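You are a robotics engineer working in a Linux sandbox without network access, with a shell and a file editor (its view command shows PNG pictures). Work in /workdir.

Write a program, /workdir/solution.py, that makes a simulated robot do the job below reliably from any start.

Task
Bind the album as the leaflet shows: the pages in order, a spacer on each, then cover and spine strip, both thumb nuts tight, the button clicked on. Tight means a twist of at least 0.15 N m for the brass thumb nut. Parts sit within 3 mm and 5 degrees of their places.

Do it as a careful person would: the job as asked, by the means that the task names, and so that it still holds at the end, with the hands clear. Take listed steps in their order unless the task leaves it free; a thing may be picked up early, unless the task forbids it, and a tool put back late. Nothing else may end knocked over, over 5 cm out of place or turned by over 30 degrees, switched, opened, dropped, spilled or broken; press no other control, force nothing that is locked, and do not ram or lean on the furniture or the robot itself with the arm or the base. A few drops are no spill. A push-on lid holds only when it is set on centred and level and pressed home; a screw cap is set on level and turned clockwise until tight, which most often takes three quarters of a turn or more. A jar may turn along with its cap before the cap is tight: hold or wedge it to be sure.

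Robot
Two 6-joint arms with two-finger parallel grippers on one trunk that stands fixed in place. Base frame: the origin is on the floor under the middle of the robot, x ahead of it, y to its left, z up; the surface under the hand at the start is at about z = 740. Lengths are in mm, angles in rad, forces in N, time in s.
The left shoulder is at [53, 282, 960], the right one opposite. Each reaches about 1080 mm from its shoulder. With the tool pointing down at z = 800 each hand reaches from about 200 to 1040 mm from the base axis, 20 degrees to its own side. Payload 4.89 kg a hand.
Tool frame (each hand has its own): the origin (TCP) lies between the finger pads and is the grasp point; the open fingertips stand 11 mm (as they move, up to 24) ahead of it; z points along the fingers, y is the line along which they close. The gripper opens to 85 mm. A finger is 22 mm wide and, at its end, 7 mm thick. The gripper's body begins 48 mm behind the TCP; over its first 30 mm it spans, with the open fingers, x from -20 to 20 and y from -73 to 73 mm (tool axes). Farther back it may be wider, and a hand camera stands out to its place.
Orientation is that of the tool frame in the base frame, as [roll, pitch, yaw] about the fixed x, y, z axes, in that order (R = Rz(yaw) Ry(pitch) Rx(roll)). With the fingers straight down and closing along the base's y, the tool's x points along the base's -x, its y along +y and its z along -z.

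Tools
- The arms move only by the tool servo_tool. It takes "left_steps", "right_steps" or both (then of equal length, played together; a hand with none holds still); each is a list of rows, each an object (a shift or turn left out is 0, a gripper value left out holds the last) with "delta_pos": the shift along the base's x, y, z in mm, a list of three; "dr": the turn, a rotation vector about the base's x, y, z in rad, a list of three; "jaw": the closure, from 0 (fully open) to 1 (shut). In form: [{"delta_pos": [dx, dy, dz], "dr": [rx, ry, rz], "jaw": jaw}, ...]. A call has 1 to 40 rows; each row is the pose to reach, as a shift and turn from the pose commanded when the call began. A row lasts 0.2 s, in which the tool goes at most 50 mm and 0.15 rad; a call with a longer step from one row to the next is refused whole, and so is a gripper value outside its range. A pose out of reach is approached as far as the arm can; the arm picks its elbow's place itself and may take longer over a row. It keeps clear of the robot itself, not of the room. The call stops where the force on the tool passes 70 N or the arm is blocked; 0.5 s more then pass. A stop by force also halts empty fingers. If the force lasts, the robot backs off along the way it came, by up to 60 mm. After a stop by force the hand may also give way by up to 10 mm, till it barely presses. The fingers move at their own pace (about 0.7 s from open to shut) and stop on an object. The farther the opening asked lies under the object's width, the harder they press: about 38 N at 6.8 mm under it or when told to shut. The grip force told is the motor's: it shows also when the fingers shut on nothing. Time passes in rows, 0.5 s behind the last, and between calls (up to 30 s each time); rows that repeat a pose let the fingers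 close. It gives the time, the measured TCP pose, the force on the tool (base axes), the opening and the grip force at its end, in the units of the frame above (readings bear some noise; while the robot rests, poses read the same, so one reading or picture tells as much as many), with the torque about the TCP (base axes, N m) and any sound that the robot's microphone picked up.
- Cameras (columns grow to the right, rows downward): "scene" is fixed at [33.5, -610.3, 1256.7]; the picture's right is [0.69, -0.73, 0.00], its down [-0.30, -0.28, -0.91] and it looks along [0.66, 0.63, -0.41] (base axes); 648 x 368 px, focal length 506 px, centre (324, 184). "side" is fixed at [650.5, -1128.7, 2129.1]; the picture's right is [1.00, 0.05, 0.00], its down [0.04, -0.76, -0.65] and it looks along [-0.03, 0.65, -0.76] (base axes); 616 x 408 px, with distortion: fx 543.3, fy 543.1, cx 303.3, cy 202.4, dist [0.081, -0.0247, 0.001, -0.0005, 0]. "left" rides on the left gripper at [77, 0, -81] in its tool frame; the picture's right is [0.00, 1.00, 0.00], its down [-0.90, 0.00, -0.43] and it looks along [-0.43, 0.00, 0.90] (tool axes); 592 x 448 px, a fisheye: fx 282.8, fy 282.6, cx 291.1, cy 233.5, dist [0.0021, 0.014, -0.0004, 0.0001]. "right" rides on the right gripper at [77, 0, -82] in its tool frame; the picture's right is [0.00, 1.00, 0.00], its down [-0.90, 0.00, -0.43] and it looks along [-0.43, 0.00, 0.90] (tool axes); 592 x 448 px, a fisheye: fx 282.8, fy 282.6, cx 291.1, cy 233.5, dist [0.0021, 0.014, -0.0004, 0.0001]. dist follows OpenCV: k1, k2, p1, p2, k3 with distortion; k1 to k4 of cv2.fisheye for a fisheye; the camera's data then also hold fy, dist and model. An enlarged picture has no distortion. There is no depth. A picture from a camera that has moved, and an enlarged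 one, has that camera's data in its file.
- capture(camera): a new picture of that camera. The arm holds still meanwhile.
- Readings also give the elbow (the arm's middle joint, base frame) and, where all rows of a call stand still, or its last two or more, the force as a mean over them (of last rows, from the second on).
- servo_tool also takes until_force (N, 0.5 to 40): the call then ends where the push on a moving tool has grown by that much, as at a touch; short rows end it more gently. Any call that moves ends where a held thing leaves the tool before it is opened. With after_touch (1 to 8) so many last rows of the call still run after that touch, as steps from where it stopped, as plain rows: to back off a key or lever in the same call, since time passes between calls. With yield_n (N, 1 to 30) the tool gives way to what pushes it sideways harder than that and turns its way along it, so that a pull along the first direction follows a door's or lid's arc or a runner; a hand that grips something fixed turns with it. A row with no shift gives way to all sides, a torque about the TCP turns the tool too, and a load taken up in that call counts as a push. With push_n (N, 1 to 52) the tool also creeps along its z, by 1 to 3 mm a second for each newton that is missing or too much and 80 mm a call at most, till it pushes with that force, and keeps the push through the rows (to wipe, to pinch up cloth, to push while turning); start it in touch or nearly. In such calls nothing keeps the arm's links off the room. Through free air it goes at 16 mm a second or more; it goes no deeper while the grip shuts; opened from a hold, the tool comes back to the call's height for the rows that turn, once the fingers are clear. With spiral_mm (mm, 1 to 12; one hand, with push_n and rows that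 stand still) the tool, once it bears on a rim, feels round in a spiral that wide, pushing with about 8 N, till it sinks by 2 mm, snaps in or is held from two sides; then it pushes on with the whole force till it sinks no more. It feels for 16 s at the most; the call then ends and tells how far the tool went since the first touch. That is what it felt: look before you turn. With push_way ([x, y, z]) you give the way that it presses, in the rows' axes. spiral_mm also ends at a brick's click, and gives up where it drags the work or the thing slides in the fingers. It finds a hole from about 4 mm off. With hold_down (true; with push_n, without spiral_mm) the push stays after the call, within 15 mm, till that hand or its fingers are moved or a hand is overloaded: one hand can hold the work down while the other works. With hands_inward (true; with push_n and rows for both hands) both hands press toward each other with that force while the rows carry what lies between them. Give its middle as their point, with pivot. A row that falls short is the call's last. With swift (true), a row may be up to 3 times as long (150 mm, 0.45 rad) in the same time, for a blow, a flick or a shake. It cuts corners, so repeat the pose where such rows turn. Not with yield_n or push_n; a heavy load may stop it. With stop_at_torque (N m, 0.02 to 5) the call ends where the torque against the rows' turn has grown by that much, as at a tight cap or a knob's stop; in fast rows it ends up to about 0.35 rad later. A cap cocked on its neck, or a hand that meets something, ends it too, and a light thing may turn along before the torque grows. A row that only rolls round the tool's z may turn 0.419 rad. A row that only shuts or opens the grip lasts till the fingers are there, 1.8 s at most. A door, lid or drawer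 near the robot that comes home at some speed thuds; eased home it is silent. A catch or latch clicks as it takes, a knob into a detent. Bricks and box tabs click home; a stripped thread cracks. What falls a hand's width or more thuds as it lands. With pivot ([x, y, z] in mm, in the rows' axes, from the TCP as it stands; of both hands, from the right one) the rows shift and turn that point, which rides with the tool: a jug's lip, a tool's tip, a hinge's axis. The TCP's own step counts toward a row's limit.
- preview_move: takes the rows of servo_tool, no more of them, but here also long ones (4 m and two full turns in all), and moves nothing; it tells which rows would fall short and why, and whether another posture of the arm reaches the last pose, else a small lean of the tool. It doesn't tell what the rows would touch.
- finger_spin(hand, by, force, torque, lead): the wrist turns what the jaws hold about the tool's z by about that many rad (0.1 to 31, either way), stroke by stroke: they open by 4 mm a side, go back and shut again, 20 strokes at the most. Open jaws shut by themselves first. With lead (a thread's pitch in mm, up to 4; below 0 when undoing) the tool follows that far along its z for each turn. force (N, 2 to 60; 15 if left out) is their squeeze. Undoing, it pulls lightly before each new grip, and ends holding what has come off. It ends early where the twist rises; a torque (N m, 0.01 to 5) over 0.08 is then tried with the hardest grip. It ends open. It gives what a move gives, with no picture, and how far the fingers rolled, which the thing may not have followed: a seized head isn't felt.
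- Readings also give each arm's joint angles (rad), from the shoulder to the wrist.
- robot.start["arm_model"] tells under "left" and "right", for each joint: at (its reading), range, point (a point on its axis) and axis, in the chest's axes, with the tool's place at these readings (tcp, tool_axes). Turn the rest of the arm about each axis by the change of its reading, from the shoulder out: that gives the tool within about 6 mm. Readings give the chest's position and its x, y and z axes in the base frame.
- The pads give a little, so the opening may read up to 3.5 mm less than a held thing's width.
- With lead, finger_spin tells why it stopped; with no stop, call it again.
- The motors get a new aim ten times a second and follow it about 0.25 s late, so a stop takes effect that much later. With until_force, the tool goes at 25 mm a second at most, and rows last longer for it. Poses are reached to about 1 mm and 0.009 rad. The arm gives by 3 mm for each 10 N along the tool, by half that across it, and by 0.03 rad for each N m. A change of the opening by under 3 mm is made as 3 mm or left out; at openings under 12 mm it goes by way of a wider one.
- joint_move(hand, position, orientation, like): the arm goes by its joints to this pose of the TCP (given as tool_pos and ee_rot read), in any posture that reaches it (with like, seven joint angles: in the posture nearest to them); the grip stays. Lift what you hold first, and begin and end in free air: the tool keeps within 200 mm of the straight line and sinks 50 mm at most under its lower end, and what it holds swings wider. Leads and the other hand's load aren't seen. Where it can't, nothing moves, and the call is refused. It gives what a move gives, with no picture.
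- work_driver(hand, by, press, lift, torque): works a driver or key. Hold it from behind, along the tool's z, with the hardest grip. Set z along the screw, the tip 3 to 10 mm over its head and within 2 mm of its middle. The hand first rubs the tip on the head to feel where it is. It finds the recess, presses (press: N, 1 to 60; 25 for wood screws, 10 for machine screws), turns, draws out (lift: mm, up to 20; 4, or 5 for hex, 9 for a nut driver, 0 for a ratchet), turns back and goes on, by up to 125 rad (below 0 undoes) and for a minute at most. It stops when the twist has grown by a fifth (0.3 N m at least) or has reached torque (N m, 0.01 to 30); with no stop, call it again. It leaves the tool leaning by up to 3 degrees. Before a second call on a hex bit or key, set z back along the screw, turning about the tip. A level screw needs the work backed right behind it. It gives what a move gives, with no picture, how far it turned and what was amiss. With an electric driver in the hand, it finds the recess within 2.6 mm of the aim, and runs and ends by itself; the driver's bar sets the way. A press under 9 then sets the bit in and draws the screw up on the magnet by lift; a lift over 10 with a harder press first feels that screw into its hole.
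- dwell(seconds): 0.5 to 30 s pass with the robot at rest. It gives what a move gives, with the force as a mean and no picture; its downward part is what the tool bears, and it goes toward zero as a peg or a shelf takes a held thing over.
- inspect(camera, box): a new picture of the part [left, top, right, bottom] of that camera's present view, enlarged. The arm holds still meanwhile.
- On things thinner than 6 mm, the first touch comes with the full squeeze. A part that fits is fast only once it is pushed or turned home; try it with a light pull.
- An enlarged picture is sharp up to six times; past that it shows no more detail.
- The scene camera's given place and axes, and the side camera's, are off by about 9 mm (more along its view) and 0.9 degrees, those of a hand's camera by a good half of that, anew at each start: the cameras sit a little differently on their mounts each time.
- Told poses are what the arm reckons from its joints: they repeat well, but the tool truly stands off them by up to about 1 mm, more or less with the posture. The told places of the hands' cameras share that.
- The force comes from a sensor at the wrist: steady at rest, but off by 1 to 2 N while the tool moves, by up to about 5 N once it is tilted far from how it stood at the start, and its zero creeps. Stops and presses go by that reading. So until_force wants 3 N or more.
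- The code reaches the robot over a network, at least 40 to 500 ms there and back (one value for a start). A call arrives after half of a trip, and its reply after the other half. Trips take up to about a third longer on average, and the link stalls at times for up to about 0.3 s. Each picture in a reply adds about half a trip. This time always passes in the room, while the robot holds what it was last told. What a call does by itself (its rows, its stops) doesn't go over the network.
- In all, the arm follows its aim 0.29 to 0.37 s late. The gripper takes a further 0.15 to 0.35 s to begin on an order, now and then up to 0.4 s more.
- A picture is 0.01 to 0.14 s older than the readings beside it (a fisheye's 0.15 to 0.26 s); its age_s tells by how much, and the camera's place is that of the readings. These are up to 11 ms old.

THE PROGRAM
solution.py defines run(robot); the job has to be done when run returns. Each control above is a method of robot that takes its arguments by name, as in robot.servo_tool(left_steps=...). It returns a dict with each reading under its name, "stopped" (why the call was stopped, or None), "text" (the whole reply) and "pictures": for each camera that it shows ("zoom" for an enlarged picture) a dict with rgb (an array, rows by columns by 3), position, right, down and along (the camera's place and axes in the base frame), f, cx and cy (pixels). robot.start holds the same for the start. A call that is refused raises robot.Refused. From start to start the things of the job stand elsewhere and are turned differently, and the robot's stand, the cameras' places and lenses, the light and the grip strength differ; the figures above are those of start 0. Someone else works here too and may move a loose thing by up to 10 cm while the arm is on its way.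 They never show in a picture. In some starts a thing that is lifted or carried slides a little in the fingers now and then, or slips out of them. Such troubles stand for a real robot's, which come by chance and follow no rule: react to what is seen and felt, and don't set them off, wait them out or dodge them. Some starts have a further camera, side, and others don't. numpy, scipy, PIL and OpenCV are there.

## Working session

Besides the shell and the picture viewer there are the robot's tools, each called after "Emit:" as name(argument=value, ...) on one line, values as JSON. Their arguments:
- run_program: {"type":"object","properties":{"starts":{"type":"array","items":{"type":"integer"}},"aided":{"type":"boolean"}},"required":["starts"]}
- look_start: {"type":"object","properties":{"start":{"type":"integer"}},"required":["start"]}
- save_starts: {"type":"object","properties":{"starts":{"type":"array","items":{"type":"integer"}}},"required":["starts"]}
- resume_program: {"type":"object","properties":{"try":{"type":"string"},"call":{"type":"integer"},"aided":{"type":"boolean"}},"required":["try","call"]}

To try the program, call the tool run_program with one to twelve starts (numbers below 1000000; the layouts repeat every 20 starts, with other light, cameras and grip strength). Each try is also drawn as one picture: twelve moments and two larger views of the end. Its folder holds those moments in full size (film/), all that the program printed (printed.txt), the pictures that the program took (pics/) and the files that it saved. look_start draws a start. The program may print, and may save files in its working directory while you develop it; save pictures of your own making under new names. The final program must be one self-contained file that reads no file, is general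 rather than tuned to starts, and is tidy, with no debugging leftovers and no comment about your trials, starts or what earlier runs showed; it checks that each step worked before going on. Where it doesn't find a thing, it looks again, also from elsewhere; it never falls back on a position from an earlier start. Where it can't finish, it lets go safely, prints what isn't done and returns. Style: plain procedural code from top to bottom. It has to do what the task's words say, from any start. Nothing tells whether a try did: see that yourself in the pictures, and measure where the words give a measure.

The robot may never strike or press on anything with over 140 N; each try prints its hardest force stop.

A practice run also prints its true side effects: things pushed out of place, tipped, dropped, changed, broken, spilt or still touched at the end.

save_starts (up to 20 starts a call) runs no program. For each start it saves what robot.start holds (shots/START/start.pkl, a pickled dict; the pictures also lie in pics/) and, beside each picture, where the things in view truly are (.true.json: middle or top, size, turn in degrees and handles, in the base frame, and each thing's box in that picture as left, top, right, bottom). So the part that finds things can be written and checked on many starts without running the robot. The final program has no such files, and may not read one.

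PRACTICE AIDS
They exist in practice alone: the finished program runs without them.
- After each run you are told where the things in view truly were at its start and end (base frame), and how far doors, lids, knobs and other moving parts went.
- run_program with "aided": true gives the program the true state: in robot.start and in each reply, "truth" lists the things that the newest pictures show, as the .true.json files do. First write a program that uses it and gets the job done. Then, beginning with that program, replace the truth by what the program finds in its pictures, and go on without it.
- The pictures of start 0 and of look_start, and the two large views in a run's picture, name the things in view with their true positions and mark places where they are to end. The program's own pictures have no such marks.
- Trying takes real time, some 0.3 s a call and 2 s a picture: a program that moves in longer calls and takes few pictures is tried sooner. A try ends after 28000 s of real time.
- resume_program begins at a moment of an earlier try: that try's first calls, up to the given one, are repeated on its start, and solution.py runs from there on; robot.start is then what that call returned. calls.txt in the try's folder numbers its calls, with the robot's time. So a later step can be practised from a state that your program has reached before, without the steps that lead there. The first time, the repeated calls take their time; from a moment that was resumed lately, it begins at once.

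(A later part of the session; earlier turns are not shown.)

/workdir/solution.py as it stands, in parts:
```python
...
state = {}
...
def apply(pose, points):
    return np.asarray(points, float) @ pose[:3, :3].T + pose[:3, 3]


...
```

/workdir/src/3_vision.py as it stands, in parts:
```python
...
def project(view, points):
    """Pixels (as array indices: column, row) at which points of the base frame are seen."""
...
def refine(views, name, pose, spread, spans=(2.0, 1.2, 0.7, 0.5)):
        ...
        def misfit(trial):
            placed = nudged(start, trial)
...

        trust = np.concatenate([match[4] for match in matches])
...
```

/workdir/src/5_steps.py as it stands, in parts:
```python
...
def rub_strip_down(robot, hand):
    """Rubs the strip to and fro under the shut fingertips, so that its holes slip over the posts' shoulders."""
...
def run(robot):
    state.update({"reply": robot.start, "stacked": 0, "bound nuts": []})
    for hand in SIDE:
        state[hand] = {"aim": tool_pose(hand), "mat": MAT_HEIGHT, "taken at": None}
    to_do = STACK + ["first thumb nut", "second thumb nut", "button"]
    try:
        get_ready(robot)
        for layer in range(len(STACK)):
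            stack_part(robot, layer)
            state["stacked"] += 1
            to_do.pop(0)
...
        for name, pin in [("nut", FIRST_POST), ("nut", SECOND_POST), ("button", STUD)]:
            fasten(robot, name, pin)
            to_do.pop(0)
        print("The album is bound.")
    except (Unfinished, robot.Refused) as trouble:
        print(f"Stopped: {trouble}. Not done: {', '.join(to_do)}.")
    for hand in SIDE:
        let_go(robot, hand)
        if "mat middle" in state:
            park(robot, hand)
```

```bash
cd /workdir; cat src/3_vision.py; cat dev/debug.py; cat dev/tally.py
```

```text
# ---------------------------------------------------------------- pictures

def told_camera(picture):
    axes = np.stack([picture["right"], picture["down"], picture["along"]], 1)
    return make_pose(picture["position"], Rotation.from_matrix(axes).as_matrix())


def make_view(hand, picture):
    """A hand camera's picture with the poses of the tool and of the calibrated camera."""
    arm = state[hand]
    tool = told_camera(picture) @ np.linalg.inv(arm["told mount"])
    tool[:3, 3] = reading(hand, "tool_pos")
    return dict(picture, hand=hand, tool=tool, camera=tool @ arm["mount"])


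def project(view, points):
    """Pixels (as array indices: column, row) at which points of the base frame are seen."""
    x, y, z = np.moveaxis((points - view["camera"][:3, 3]) @ view["camera"][:3, :3], -1, 0)
    if view.get("model") == "fisheye":
        radius = np.hypot(x, y) + 1e-9
        angle = np.minimum(np.arctan2(radius, z), 1.5)
        scale = angle * np.polyval([*view["dist"][::-1], 1], angle ** 2) / radius
    else:
        scale = 1 / np.maximum(z, 1)
    return np.stack([view["cx"] - 0.5 + view["f"] * x * scale,
                     view["cy"] - 0.5 + view.get("fy", view["f"]) * y * scale], -1)


def sample(image, pixels):
    grid = np.atleast_2d(pixels[..., 0]), np.atleast_2d(pixels[..., 1])
    values = cv2.remap(image, *(np.float32(g) for g in grid), cv2.INTER_LINEAR)
    return values.reshape(pixels.shape[:-1] + image.shape[2:])


def plane(centre, half_x, half_y, cell):
    """A level grid of points about the centre; rows run along x, columns along y."""
    xs, ys = np.arange(-half_x, half_x + 1e-6, cell), np.arange(-half_y, half_y + 1e-6, cell)
    return (lattice(xs, ys, [0]) + centre).reshape(len(xs), len(ys), 3)


def photograph(robot, hand, points=None):
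    """The hand camera's whole view, or an enlarged one that takes in the points."""
    if points is None:
        return make_view(hand, robot.capture(camera=hand)["pictures"][hand])
    lens = dict(state[hand]["lens"], camera=tool_pose(hand) @ state[hand]["mount"])
    pixels, size = project(lens, points), np.array(lens["rgb"].shape[1::-1])
    low = np.clip(pixels.min(0) - 4, 0, size - 40)
    high = np.clip(pixels.max(0) + 4, low + 40, size)
    box = [int(v) for v in (*low, *high)]
    return make_view(hand, robot.inspect(camera=hand, box=box)["pictures"]["zoom"])


def mat_colour(rgb):
    hue, saturation, value = cv2.split(cv2.cvtColor(np.float32(rgb), cv2.COLOR_RGB2HSV))
    green = (hue > 110) & (hue < 190) & (saturation > 0.2) & (value > 30)
    return np.median(rgb[green], 0) if green.mean() > 0.01 else np.array([50.0, 90, 73])


def colour_map(view, colour):
    """How well each pixel has that colour, from 0 to 1."""
    def within(values, limits, margin):
        return np.clip(1 + np.minimum(values - limits[0], limits[1] - values) / margin, 0, 1)

    if "hsv" not in view:
        rgb = cv2.GaussianBlur(np.float32(view["rgb"]), (0, 0), 0.8)
        # An overexposed channel is truly brighter than it reads, so the white balance doesn't dim it.
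        balanced = rgb * state[view["hand"]]["balance"]
        balanced += np.maximum(rgb - balanced, 0) * np.clip((rgb - 240) / 13, 0, 1)
        hue, saturation, value = cv2.split(cv2.cvtColor(balanced, cv2.COLOR_RGB2HSV))
        view["hsv"] = (hue + 80) % 360 - 80, saturation, value / mat_colour(rgb[::4, ::4])[1]
        view["glare"] = np.float32(rgb[..., :2].min(2) > 246)
    if colour not in view:
        match = np.prod([within(*each) for each in zip(view["hsv"], COLOURS[colour], (10, 0.06, 0.3))], 0)
        glare = {"white": 0.8, "pink": 0.6, "brass": 0.8, "kraft": 0.6}.get(colour, 0)
        view[colour] = np.float32(np.maximum(match, glare * view["glare"]))
    return view[colour]


def edge_strength(view, pixels, normals):
    """The colour's change across the normals at the pixels, in multiples of the picture's grain."""
    if "slopes" not in view:
        rgb = cv2.GaussianBlur(np.float32(view["rgb"]), (0, 0), 1.0)
        slopes = [cv2.Sobel(rgb, -1, 1, 0) / 8, cv2.Sobel(rgb, -1, 0, 1) / 8]
        grain = max(0.6, np.median(np.linalg.norm(slopes[0][::4, ::4], axis=2)))
        view["slopes"] = [np.float32(slope / grain) for slope in slopes]
    across = sum(sample(view["slopes"][k], pixels) * normals[..., k, None] for k in (0, 1))
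    return np.linalg.norm(across, axis=-1)


# ---------------------------------------------------------------- what the parts look like

def circle(centre, radius, count):
    """Points on a level circle, and the ways outward from them."""
    angles = (np.arange(count) + 0.5) * 2 * np.pi / count
    outward = np.stack([np.cos(angles), np.sin(angles), np.zeros(count)], 1)
    return np.asarray(centre) + radius * outward, outward


def rectangle(half_x, half_y, height, corner=3):
    """Points on a level rectangle's sides, and the ways outward from them."""
    ends = lattice([-half_x, half_x], np.linspace(corner - half_y, half_y - corner, 14), [height])
    sides = lattice(np.linspace(corner - half_x, half_x - corner, 36), [-half_y, half_y], [height])
    return np.vstack([ends, sides]), np.vstack([np.sign(ends) * [1, 0, 0], np.sign(sides) * [0, 1, 0]])


def is_board(name):
    """Pages and covers have a face and a spine; spacers and the strip are alike from either side."""
    return name in FLAT and FLAT[name][0] > 2 * HOLE_INSET


def holes_of(name):
    width, thickness, _ = FLAT[name]
    return lattice([-HOLE_X, HOLE_X], [width / 2 - HOLE_INSET], [thickness])


def flat_edges(name, eye):
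    width, thickness, _ = FLAT[name]
    near, far = (thickness, 0) if eye[2] > 0 else (0, thickness)
    outline, sideways = points, outward = rectangle(LENGTH / 2, width / 2, near)
    if name != "back cover":
        for hole in holes_of(name):
            rim, away = circle([*hole[:2], near], HOLE_RADIUS, 36)
            points, outward = np.vstack([points, rim]), np.vstack([outward, -away])
    # An edge whose side wall shows beside it can be told from the wall's other edge only if the wall shows wide.
    sight = unit(eye - points)
    bare = (thickness * np.sum(sight * outward, 1) < 0.3 * np.abs(sight[:, 2])) & (abs(unit(eye)[2]) > 0.25)
    wide = thickness * np.sum(unit(eye - outline) * sideways, 1) > 2.3
    walls = [outline[wide], outline[wide] + UP * (far - near)]
    return np.vstack([points[bare], *walls]), np.cross(UP, np.vstack([outward[bare], sideways[wide], sideways[wide]]))


def round_edges(cylinders, bores, eye):
    points, tangents = [], []
    across = unit(np.cross(UP, eye))
    for radius, bottom, top in cylinders:
        for height in {bottom, top}:
            rim, outward = circle(UP * height, radius, int(20 + 2.5 * radius))
            points.append(rim)
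            tangents.append(np.cross(UP, outward))
        for height in np.arange(bottom + 0.7, top - 0.5, 0.8):
            points.append([UP * height + across * radius, UP * height - across * radius])
            tangents.append([UP, UP])
    for height in bores:
        rim, outward = circle(UP * height, BORE_RADIUS, 32)
        points.append(rim)
        tangents.append(np.cross(UP, outward))
    points, tangents = np.vstack(points), np.vstack(tangents)
    sight = points[:, None] + unit(eye - points)[:, None] * np.geomspace(0.1, 25, 30)[:, None]
    hidden = np.zeros(len(points), bool)
    for radius, bottom, top in cylinders:
        inside = np.hypot(sight[..., 0], sight[..., 1]) < radius
        hidden |= (inside & (sight[..., 2] > bottom) & (sight[..., 2] < top)).any(1)
    return points[~hidden], tangents[~hidden]


def edges_of(name, eye):
    """Points and tangents of the edges that are seen from the eye, all in the part's frame."""
    if name in FLAT:
        return flat_edges(name, eye)
    if name in ROUND:
        return round_edges(*ROUND[name][:2], eye)
    points, tangents = [], []
    for tip in PINS[name]:
        rim, along = round_edges([(2.5, -8, -1), (1.55, 0, 0)], [], eye - tip)
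        outline = (rim[:, 2] > -7.5) & ((rim[:, 2] != -1) | (rim[:, :2] @ (eye - tip)[:2] < 0))
        points.append(rim[outline] + tip)
        tangents.append(along[outline])
    return np.vstack(points), np.vstack(tangents)


def patches_of(name):
    """Colour patches in the part's frame: points, colour, and the weight that they count with."""
    if name in ROUND:
        disc = np.vstack([circle(UP * 10, radius, 4 * radius)[0] for radius in (4, 6, 8)])
        around, colour = circle(UP * 10, 17, 48)[0], ROUND[name][2]
        return [(disc, colour, 0.8), (around, "mat", 0.2), (around, colour, -0.4)]
    width, top, colour = FLAT[name]
    spine = lattice(np.arange(-56, 57, 4), width / 2 - np.array([3, 8, 13]), [top])
    face = lattice(np.arange(-56, 57, 7), np.linspace(3 - width / 2, width / 2 - 3, width // 8), [top])
    around = rectangle(LENGTH / 2 + 12, width / 2 + 11, top)[0]
    if name == "back cover":
        jig = lattice([-66, -64, 64, 66], np.arange(-30, 31, 4), [top])
        return [(face, colour, 0.55), (jig, "kraft", 0.25), (around, "mat", 0.2)]
    holes = np.vstack([circle(hole, 1, 4)[0] for hole in holes_of(name)])
    patches = [(rectangle(LENGTH / 2 - 1.7, width / 2 - 1.7, top)[0], colour, 0.35),
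               (rectangle(LENGTH / 2 + 2.5, width / 2 + 2.5, top)[0], colour, -0.3),
               (around, "mat", 0.2), (face, "mat", -0.7), (holes, colour, -0.1)]
    if "page" in name:
        photo = lattice(np.arange(-30, 31, 4), [-20, -18, 4, 6], [top + PHOTO_HEIGHT])
        return patches + [(spine, colour, 0.3), (photo, "white", 0.15)]
    if name == "front cover":
        label = lattice(np.arange(30, 55, 4), np.arange(-20, 5, 4), [top])
        return patches + [(spine, colour, 0.3), (label, "white", 0.15)]
    return patches + [(spine, colour, 0.45)]


# ---------------------------------------------------------------- finding and measuring

def rim_shown(view, name, grid):
    """The share of a level round part's rim that shows as an edge, for each point of the grid."""
    radius, _, top = ROUND[name][0][-1]
    shares = []
    for point, outward in zip(*circle(UP * top, radius, 20)):
        pixels = project(view, grid + point)
        along = unit(project(view, grid + point + np.cross(UP, outward)) - pixels)
        strength = edge_strength(view, pixels, along[..., ::-1] * [1, -1]) - 2 * edge_strength(view, pixels, along)
        shares.append(np.clip(strength / 3 - 0.3, 0, 1))
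    return np.mean(shares, 0)


def newly_covered(view, earlier):
    """How much of something new lies about each pixel, since an earlier view from the same place."""
    now, then = (cv2.GaussianBlur(np.float32(each["rgb"] / mat_colour(each["rgb"])[1]), (0, 0), 1)
                 for each in (view, earlier))
    near = np.ones((5, 5))
    change = np.maximum(now - cv2.dilate(then, near), cv2.erode(then, near) - now).max(2)
    return cv2.GaussianBlur(np.float32(change > 0.3) * (1 - colour_map(view, "mat")), (0, 0), 3)


def detect(view, name, grid, count=4, bonus=0):
    """The likeliest level poses of the part on a grid of points, by colour, each with its score."""
    cell, radius = grid[1, 0, 0] - grid[0, 0, 0], 20 if name in ROUND else 84
    patches = patches_of(name)
    pixels = project(view, grid + UP * patches[0][0][0, 2])
    maps = {colour: sample(colour_map(view, colour), pixels) for _, colour, _ in patches}
    middle = int(radius / cell)
    yaws = [0.0] if name in ROUND else np.radians(np.arange(-90, 270 if is_board(name) else 90, 5))
    scores = []
    for yaw in yaws:
        kernels = {colour: np.zeros((2 * middle + 1,) * 2, np.float32) for colour in maps}
        for points, colour, weight in patches:
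            cells = np.rint(points @ turn("z", yaw).T / cell).astype(int) + middle
            np.add.at(kernels[colour], (cells[:, 0], cells[:, 1]), weight / len(points))
        scores.append(sum(cv2.filter2D(maps[c], -1, kernels[c], borderType=cv2.BORDER_CONSTANT) for c in maps))
    best, which = np.max(scores, 0) + bonus, np.argmax(scores, 0)
    found = []
    while len(found) < count and best.max() > 0.35:
        at = np.unravel_index(best.argmax(), best.shape)
        pose = make_pose(grid[at], turn("z", yaws[which[at]]))
        found.append((best[at], pose))
        local = np.abs(apply(np.linalg.inv(pose), grid))
        best[(local[..., 0] < 0.8 * radius) & (local[..., 1] < 16)] = 0
    return found


def likeness(views, name, pose):
    """How well the part's colours match the views at that pose."""
    return np.mean([sum(weight * sample(colour_map(view, colour), project(view, apply(pose, points))).mean()
                        for points, colour, weight in patches_of(name)) for view in views])


def scores_about(views, name, pose, steps):
    """How well the part's colours match the views after each of these steps from the pose."""
    turns = Rotation.from_rotvec(steps[:, 3:]).as_matrix().transpose(0, 2, 1)
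    scores = np.zeros(len(steps))
    for view in views:
        eye = apply(np.linalg.inv(pose), view["camera"][:3, 3])
        facing = np.clip(4 * turns[:, 2] @ unit(eye), 0, 1) if is_board(name) else 1
        for points, colour, weight in patches_of(name):
            if colour != "mat" or weight < 0:
                pixels = project(view, apply(pose, points @ turns + steps[:, None, :3]))
                scores += facing * weight * sample(colour_map(view, colour), pixels).mean(1)
    return scores


def search(views, name, pose, spread, seed=0):
    """The pose near the given one whose colour patches match best, by a narrowing random search."""
    random = np.random.default_rng(seed)
    mean, scatter = np.zeros(6), np.diag(np.square(spread))
    for _ in range(12):
        steps = random.multivariate_normal(mean, scatter, 400)
        scores = scores_about(views, name, pose, steps) - 0.003 * np.sum(np.square(steps / spread), 1)
        best = steps[np.argsort(-scores)[:40]]
        mean, scatter = best.mean(0), 0.8 * np.cov(best.T) + 0.2 * scatter
    return nudged(pose, mean)


def seen_edges(view, name, pose):
    """The part's edge points in view, their pixels, their normals there, and pixels per mm."""
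    points, tangents = edges_of(name, apply(np.linalg.inv(pose), view["camera"][:3, 3]))
    pixels = project(view, apply(pose, points))
    along = unit(project(view, apply(pose, points + 0.1 * tangents)) - pixels)
    depth = apply(np.linalg.inv(view["camera"]) @ pose, points)[:, 2]
    return points, pixels, along[:, ::-1] * [1, -1], view["f"] / np.maximum(depth, 1)


def refine(views, name, pose, spread, spans=(2.0, 1.2, 0.7, 0.5)):
    """Fits the part's edges to those in the views. Gives the pose and the share of edges found."""
    start, step, offsets = pose, np.zeros(6), np.linspace(-1, 1, 33)
    for span in spans:
        matches = []
        for view in views:
            points, pixels, normals, scale = seen_edges(view, name, pose)
            reach = normals * (span * scale)[:, None]
            strength = edge_strength(view, pixels[:, None] + offsets[:, None] * reach[:, None], normals[:, None])
            peaks = (strength[:, 1:-1] >= strength[:, :-2]) & (strength[:, 1:-1] > strength[:, 2:])
            strength = strength[:, 1:-1] * peaks
            best = np.argmax(np.sqrt(strength) * (1 - 0.5 * offsets[1:-1] ** 2), 1)
            trust = np.clip(strength[np.arange(len(best)), best] / 2.5 - 1, 0, 1)
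            matches.append((view, points, pixels + offsets[best + 1, None] * reach, normals / scale[:, None], trust))

        def misfit(trial):
            placed = nudged(start, trial)
            return np.concatenate([np.sum((project(v, apply(placed, p)) - edge) * n, 1) for v, p, edge, n, _ in matches])

        trust = np.concatenate([match[4] for match in matches])
        slopes = np.stack([(misfit(step + 1e-4 * axis) - misfit(step)) / 1e-4 for axis in np.eye(6)], 1)
        prior = np.diag(np.square(0.3 / np.asarray(spread)))
        for tolerance in span * np.array([1, 0.5, 0.25, 0.25]):
            errors = misfit(step)
            weighted = slopes.T * trust / (1 + np.square(errors / tolerance))
            step = step - np.linalg.solve(weighted @ slopes + prior, weighted @ errors + prior @ step)
        pose = nudged(start, step)
    return pose, np.mean(trust * (np.abs(misfit(step)) < 0.3))


def measure_flat(views, name, pose, spread, enough):
    """A flat part's pose, from a guess that is good to about the spread, with the share of edges found."""
    best = refine(views, name, pose, spread)
    for seed in range(3):
        if best[1] >= enough:
            break
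        other = refine(views, name, search(views, name, pose, np.array(spread), seed), spread)
        best = max(best, other, key=lambda fit: fit[1])
    return best


def measure_round(views, name, guesses, shifts, spread):
    """Tries each guess of a round part's pose at each of the shifts, then fits the best ones."""
    trials = []
    for pose in guesses:
        score = 0
        for view in views:
            points, _, normals, _ = seen_edges(view, name, pose)
            strength = edge_strength(view, project(view, apply(pose, points) + shifts[:, None]), normals)
            score = score + np.sum(strength / (strength + 8), 1) / np.sqrt(len(points))
        trials.append((score.max(), shifted(pose, shifts[score.argmax()])))
    fits = []
    for _, pose in sorted(trials, key=lambda trial: -trial[0])[:5]:
        pose, support = refine(views, name, pose, spread, (1.0, 0.7, 0.5))
        strength = np.concatenate([edge_strength(view, *seen_edges(view, name, pose)[1:3]) for view in views])
        fits.append((np.sum(strength / (strength + 8)) / np.sqrt(len(strength)), pose, support))
    return max(fits, key=lambda fit: fit[0])[1:]


def resting_poses(name, place):
    """The ways in which a round part can lie with its middle over that place."""
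    lean, height = (np.pi / 2, 11.3) if name == "nut" else (1.39, 10.0)
    ways = [(np.eye(3), 6.5), (turn("y", np.pi), 6.5)]
    ways += [(turn("ZY", yaw, lean), height) for yaw in np.radians(np.arange(0, 360, 12))]
    return [make_pose(place + UP * height - axes[:, 2] * ROUND_HEIGHT / 2, axes) for axes, height in ways]


def solve_mount(fits, name):
    """The camera's pose on the tool that makes the fits of one level part agree.

    Gives it with the part's height and the misfit that is left, in mm. The camera's place along
    the tool's z doesn't show in such views, and stays as it is.
    """
    mount, first = state[fits[0][0]["hand"]]["mount"], fits[0][1]
    outline = rectangle(LENGTH / 2, FLAT[name][0] / 2, FLAT[name][1])[0]

    def mount_at(trial):
        return make_pose(mount[:3, 3] + [*trial[:2], 0], turn("xyz", *trial[2:5]) @ mount[:3, :3])

    def misfit(trial):
        points = apply(make_pose(trial[5:8], turn("z", trial[8])), outline)
        return np.concatenate([(project(dict(view, camera=view["tool"] @ mount_at(trial)), points)
                                - project(view, apply(pose, outline))).ravel()
                               * np.linalg.norm(view["camera"][:3, 3] - pose[:3, 3]) / view["f"]
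                               for view, pose in fits])

    result = least_squares(misfit, [0] * 5 + [*first[:3, 3], yaw_of(first)], x_scale="jac")
    return mount_at(result.x), result.x[7], np.sqrt(np.mean(result.fun ** 2))


# ================================================================ DEBUG WRAPPER (development only)
import pickle as _pk, time as _time, traceback as _tb
np.set_printoptions(precision=1, suppress=True, linewidth=250)
_L, _V, _D = [], [], {'calls': 0, 'depth': 0, 'truth': [], 'states': {}}
def log(*a): _L.append('%4d %6.1f ' % (_D['calls'], state.get('reply', {}).get('clock', 0)) + ' ' * _D['depth'] + ' '.join(str(x) for x in a))
def _f(x):
    if isinstance(x, np.ndarray) and x.shape == (4, 4):
        return '<%s %s>' % (np.array2string(x[:3, 3], precision=2), np.degrees(Rotation.from_matrix(x[:3, :3]).as_euler('xyz')))
    if isinstance(x, np.ndarray): return str(x) if x.size < 5 else '.'
    if isinstance(x, dict): return 'v%s' % x.get('n')
    if isinstance(x, (list, tuple)): return '(' + ','.join(_f(y) for y in x[:3]) + ')'
    if isinstance(x, (float, np.floating)): return '%.2f' % x
    return '' if isinstance(x, _Robot) else str(x)
def _wrap(name, nargs=9, enter=False):
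    fn = globals()[name]
    def wrapper(*a, **k):
        head = name + ' ' + ' '.join(_f(x) for x in a[:nargs])
        if enter:
            log('>>', head)
            if _D['depth'] == 0: _D['states'][_D['calls']] = _pk.dumps(_slim())
        _D['depth'] += 1
        try: r = fn(*a, **k)
        finally: _D['depth'] -= 1
        if r is not None or not enter: log(' '.join((head + ' = ' + _f(r)).split()))
        return r
    globals()[name] = wrapper
def _slim():
    return {k: (dict(v, lens={a: (b if a != 'rgb' else np.zeros(b.shape[:2] + (0,))) for a, b in v.get('lens', {}).items()}) if k in SIDE else v) for k, v in state.items() if k not in ('reply', 'overview')}
class _Robot:
    def __init__(s, r): s._r = r; s.start = r.start; s.Refused = r.Refused
    def __getattr__(s, n):
        def call(**k):
            r = getattr(s._r, n)(**k); _D['calls'] += 1
            if n in ('capture', 'inspect'): _D['truth'] = r.get('truth', [])
            elif n != 'preview_move':
                h = k.get('hand') or ('left' if 'left_steps' in k else 'right')
                t = r['text'].split('\n'); i = [j for j, l in enumerate(t) if l.startswith('chest axes')]
                ex = [l[:110] for l in t[:i[0]] if 'heard' in l or 'out of reach' in l] + [l[:130 if 'changed by as' not in l else 17] for l in t[i[0] + 1:]]
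                if ex or r['stopped'] or 'push_n' in k or _D.get('all'):
                    log('  *', n, h, {a: b for a, b in k.items() if 'steps' not in a and a != 'hand'}, r[h + '_tool_pos'], 'F', r[h + '_wrist_force'], 'w', r[h + '_width'], r[h + '_grip_force'], ex)
                rows = k.get(h + '_steps') or []
                if len(rows) == 1 and abs(rows[0].get('dr', [0] * 3)[2] + 0.04) < 1e-9: _D.setdefault('tw', []).append(round(100 * r[h + '_wrist_torque'][2]))
                elif _D.get('tw'): log('twists', ' '.join(map(str, _D.pop('tw'))), r[h + '_tool_pos'])
            return r
        return call
_make_view = make_view
def make_view(hand, picture):
    v = _make_view(hand, picture); v['n'] = len(_V)
    _V.append(dict({k: x for k, x in v.items() if k != 'rgb'}, png=cv2.imencode('.png', v['rgb'])[1], truth=_D['truth'], width=float(reading(hand, 'width'))))
    return v
def _true(name, place):
    T = [t for t in _D['truth'] if all(w in t['name'].split() for w in name.split())]
    if T:
        t = min(T, key=lambda t: np.linalg.norm(np.array(t['centre']) - place)); log('    truth', name, t['centre'][:2], t['foot_top_z'][0], 'yaw', t['yaw'], 'tilt', t['tilt'])
for _n, _a in [('measure_flat', 2), ('measure_round', 2), ('recognise', 3), ('recognise_leaning', 2), ('recognise_cocked', 2), ('drag_clear', 3), ('best_way', 0), ('lay_flat', 4), ('solve_mount', 0), ('free_place', 1), ('measure_held', 3), ('grip', 8), ('thread', 3), ('set_on', 3), ('height_on_pin', 3), ('tighten', 4), ('turn_tight', 2), ('press_on', 4), ('calibrate_camera', 3), ('find_album', 2), ('tip_over', 5)]: _wrap(_n, _a)
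for _n in ('get_ready', 'stack_part', 'fasten'): _wrap(_n, enter=True)
_sightings = sightings
def sightings(view, name, heights, earlier=None):
    r = _sightings(view, name, heights, earlier); log('sightings', _f(view), name, ' '.join('%.2f@%d,%d,%d' % (s, *p[:3, 3]) for s, p in sorted(r, key=lambda e: -e[0])[:5])); return r
_locate = locate
def locate(robot, name, lost_at):
    if lost_at is not None: log('!! RETRY', name, lost_at)
    r = _locate(robot, name, lost_at); _true(name, r[1][:3, 3]); return r
_run = run
def run(robot):
    t = _time.time()
    try: _run(_Robot(robot))
    except BaseException: log(_tb.format_exc()); raise
    finally:
        log('END real %.0f s, cpu %.0f s' % (_time.time() - t, _time.process_time()))
        print(_L[-1], '; retries:', sum('RETRY' in l for l in _L))
        open('log.txt', 'w').write('\n'.join(_L) + '\n')
        _pk.dump({'views': _V, 'state': _slim(), 'states': _D['states']}, open('views.pkl', 'wb'))
"""tally.py PREFIX: per part with trouble: drops, retries, failed grips, true tilts."""
import sys,re,glob
for f in sorted(glob.glob(f'/workdir/runs/{sys.argv[1]}*/log.txt')):
    o=[]
    for part in re.split(r'\n(?=.*>> )',open(f).read())[1:]:
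        if 'RETRY' in part:
            o.append('%s@%s d%d r%d g%d t%s'%(re.search(r'RETRY (\w+)',part)[1][:4],part.split()[0],part.count('DROP')+part.count('left the tool'),part.count('RETRY'),len(re.findall(r' grip .*False',part)),'/'.join(t for t in re.findall(r'tilt (\d+)',part)[1:6] if int(t)>1)))
    print(f.split('/')[-2][9:],'; '.join(x for x in o if not x.endswith('d1 r1 g0 t')),'| easy',sum(x.endswith('d1 r1 g0 t') for x in o))
```

```bash
cd /workdir; grep -n "rub_strip_down" src/*.py; python3 - <<'E'
p='/workdir/src/5_steps.py'
s=open(p).read()
if 'rub_strip_down(robot, state' not in s:
    s=s.replace('''            to_do.pop(0)
        for name, pin in''','''            to_do.pop(0)
        rub_strip_down(robot, state["album seen by"])
        for name, pin in''')
    open(p,'w').write(s)
p='/workdir/src/3_vision.py'
s=open(p).read()
s=s.replace('''            return np.concatenate([np.sum((project(v, apply(placed, p)) - edge) * n, 1) for v, p, edge, n, _ in matches])
''','''            return np.concatenate([np.sum((project(view, apply(placed, points)) - edge) * across, 1)
                                   for view, points, edge, across, _ in matches])
''')
open(p,'w').write(s)
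E
dev/build.sh; awk 'length>120 {print FILENAME": "FNR": "length}' solution.py; tail -25 solution.py; grep -n "RETRY" -B12 -A12 runs/031_start53/log.txt | cut -c1-200
```

```text
src/5_steps.py:358:def rub_strip_down(robot, hand):
1467 solution.py

# ---------------------------------------------------------------- the job

def run(robot):
    state.update({"reply": robot.start, "stacked": 0, "bound nuts": []})
    for hand in SIDE:
        state[hand] = {"aim": tool_pose(hand), "mat": MAT_HEIGHT, "taken at": None}
    to_do = STACK + ["first thumb nut", "second thumb nut", "button"]
    try:
        get_ready(robot)
        for layer in range(len(STACK)):
            stack_part(robot, layer)
            state["stacked"] += 1
            to_do.pop(0)
        rub_strip_down(robot, state["album seen by"])
        for name, pin in [("nut", FIRST_POST), ("nut", SECOND_POST), ("button", STUD)]:
            fasten(robot, name, pin)
            to_do.pop(0)
        print("The album is bound.")
    except (Unfinished, robot.Refused) as trouble:
        print(f"Stopped: {trouble}. Not done: {', '.join(to_do)}.")
    for hand in SIDE:
        let_go(robot, hand)
        if "mat middle" in state:
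            park(robot, hand)
9-  18  492.7   * servo_tool right {'push_n': 4} [605.3, -10.8, 819.0] F [-1.7, 0.2, 4.4] w 0.0 24.4 []
10-  20  494.4   * servo_tool right {'push_n': 4} [602.3, -11.4, 819.1] F [2.5, 0.3, 2.9] w 0.0 23.9 []
11-  22  496.0   * servo_tool right {'push_n': 4} [603.2, -11.2, 819.1] F [-1.1, -1.1, 3.6] w 0.0 23.6 []
12-  24  498.4 >> fasten  nut [40. 19. 43.]
13-  29  503.8  sightings v0 nut 1.56@730,-27,749 1.20@776,24,749 0.73@780,158,749 0.70@658,2,749 0.70@756,284,749
14-  29  503.8  sightings v1 nut 1.56@731,-23,749 1.27@807,-159,749 0.88@659,-57,749 0.77@773,20,749 0.72@781,-231,749
15-  31  507.4  measure_round (v2) posts = (<[603.56 -30.77 761.2 ] [ 0. -0. -0.]>,0.95)
16-  33  509.2   measure_round (v3) nut = (<[731.19 -26.82 748.32] [-0.1 0. 0. ]>,0.97)
17-  33  509.2  recognise (v3) nut [731.3 -23.8 749.1] = (<[731.19 -26.82 748.32] [-0.1 0. 0. ]>,0.97)
18-  33  509.2      truth nut [731.0, -27.0] 749.0 yaw -99.0 tilt 0
19-  33  509.2  best_way = ((<[731.19 -26.8 775.05] [180. 0. 180.]>,23.00,34.00),2.50)
20-  36  514.5  grip left nut <[731.19 -26.82 748.32] [-0.1 0. 0. ]> <[731.19 -26.8 775.05] [180. 0. 180.]> 23.00 34.00 4 = False
21:  37  516.0  !! RETRY nut [731.2 -27.1 798.8]
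22-  41  519.9  sightings v5 nut 2.56@695,-74,749 1.20@773,23,749 1.08@693,-58,749 0.78@697,-90,749 0.67@661,1,749
23-  41  519.9  sightings v6 nut 2.77@697,-77,749 1.19@807,-159,749 0.77@659,-57,749 0.73@773,20,749 0.68@781,-231,749
24-  43  524.1  measure_round (v7) posts = (<[603.77 -30.09 761.58] [ 0. -0. 0.2]>,0.94)
25-  45  525.9   measure_round (v8) nut = (<[697.17 -77.78 748.68] [-0.1 0.2 0. ]>,0.98)
26-  45  525.9  recognise (v8) nut [697.2 -77.1 749.1] = (<[697.17 -77.78 748.68] [-0.1 0.2 0. ]>,0.98)
27-  45  525.9      truth nut [697.0, -78.0] 749.0 yaw -105.0 tilt 0
28-  45  525.9  best_way = ((<[697.19 -77.77 775.41] [180. 0. 180.]>,23.00,34.00),2.50)
29-  51  536.5  grip right nut <[697.17 -77.78 748.68] [-0.1 0.2 0. ]> <[697.19 -77.77 775.41] [180. 0. 180.]> 23.00 34.00 4 = True
30-  55  541.2    measure_round (v10) nut = (<[643.85 -11.3 816.75] [-0.2 0.4 0.2]>,0.90)
31-  55  541.2   measure_held right nut = <[-0.11 -0.13 27.15] [180. -0.1 180. ]>
32-  58  546.3  set_on right nut = [643.7 -11. 798.2]
33-  60  547.2     * finger_spin right {'by': 31, 'torque': 0.22, 'lead': 0.8} [643.6, -11.1, 823.6] F [0.4, 0.6, 1.7] w 32.3 0.1 ['fingers rolled: 17.977', 'strokes: 7']
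```

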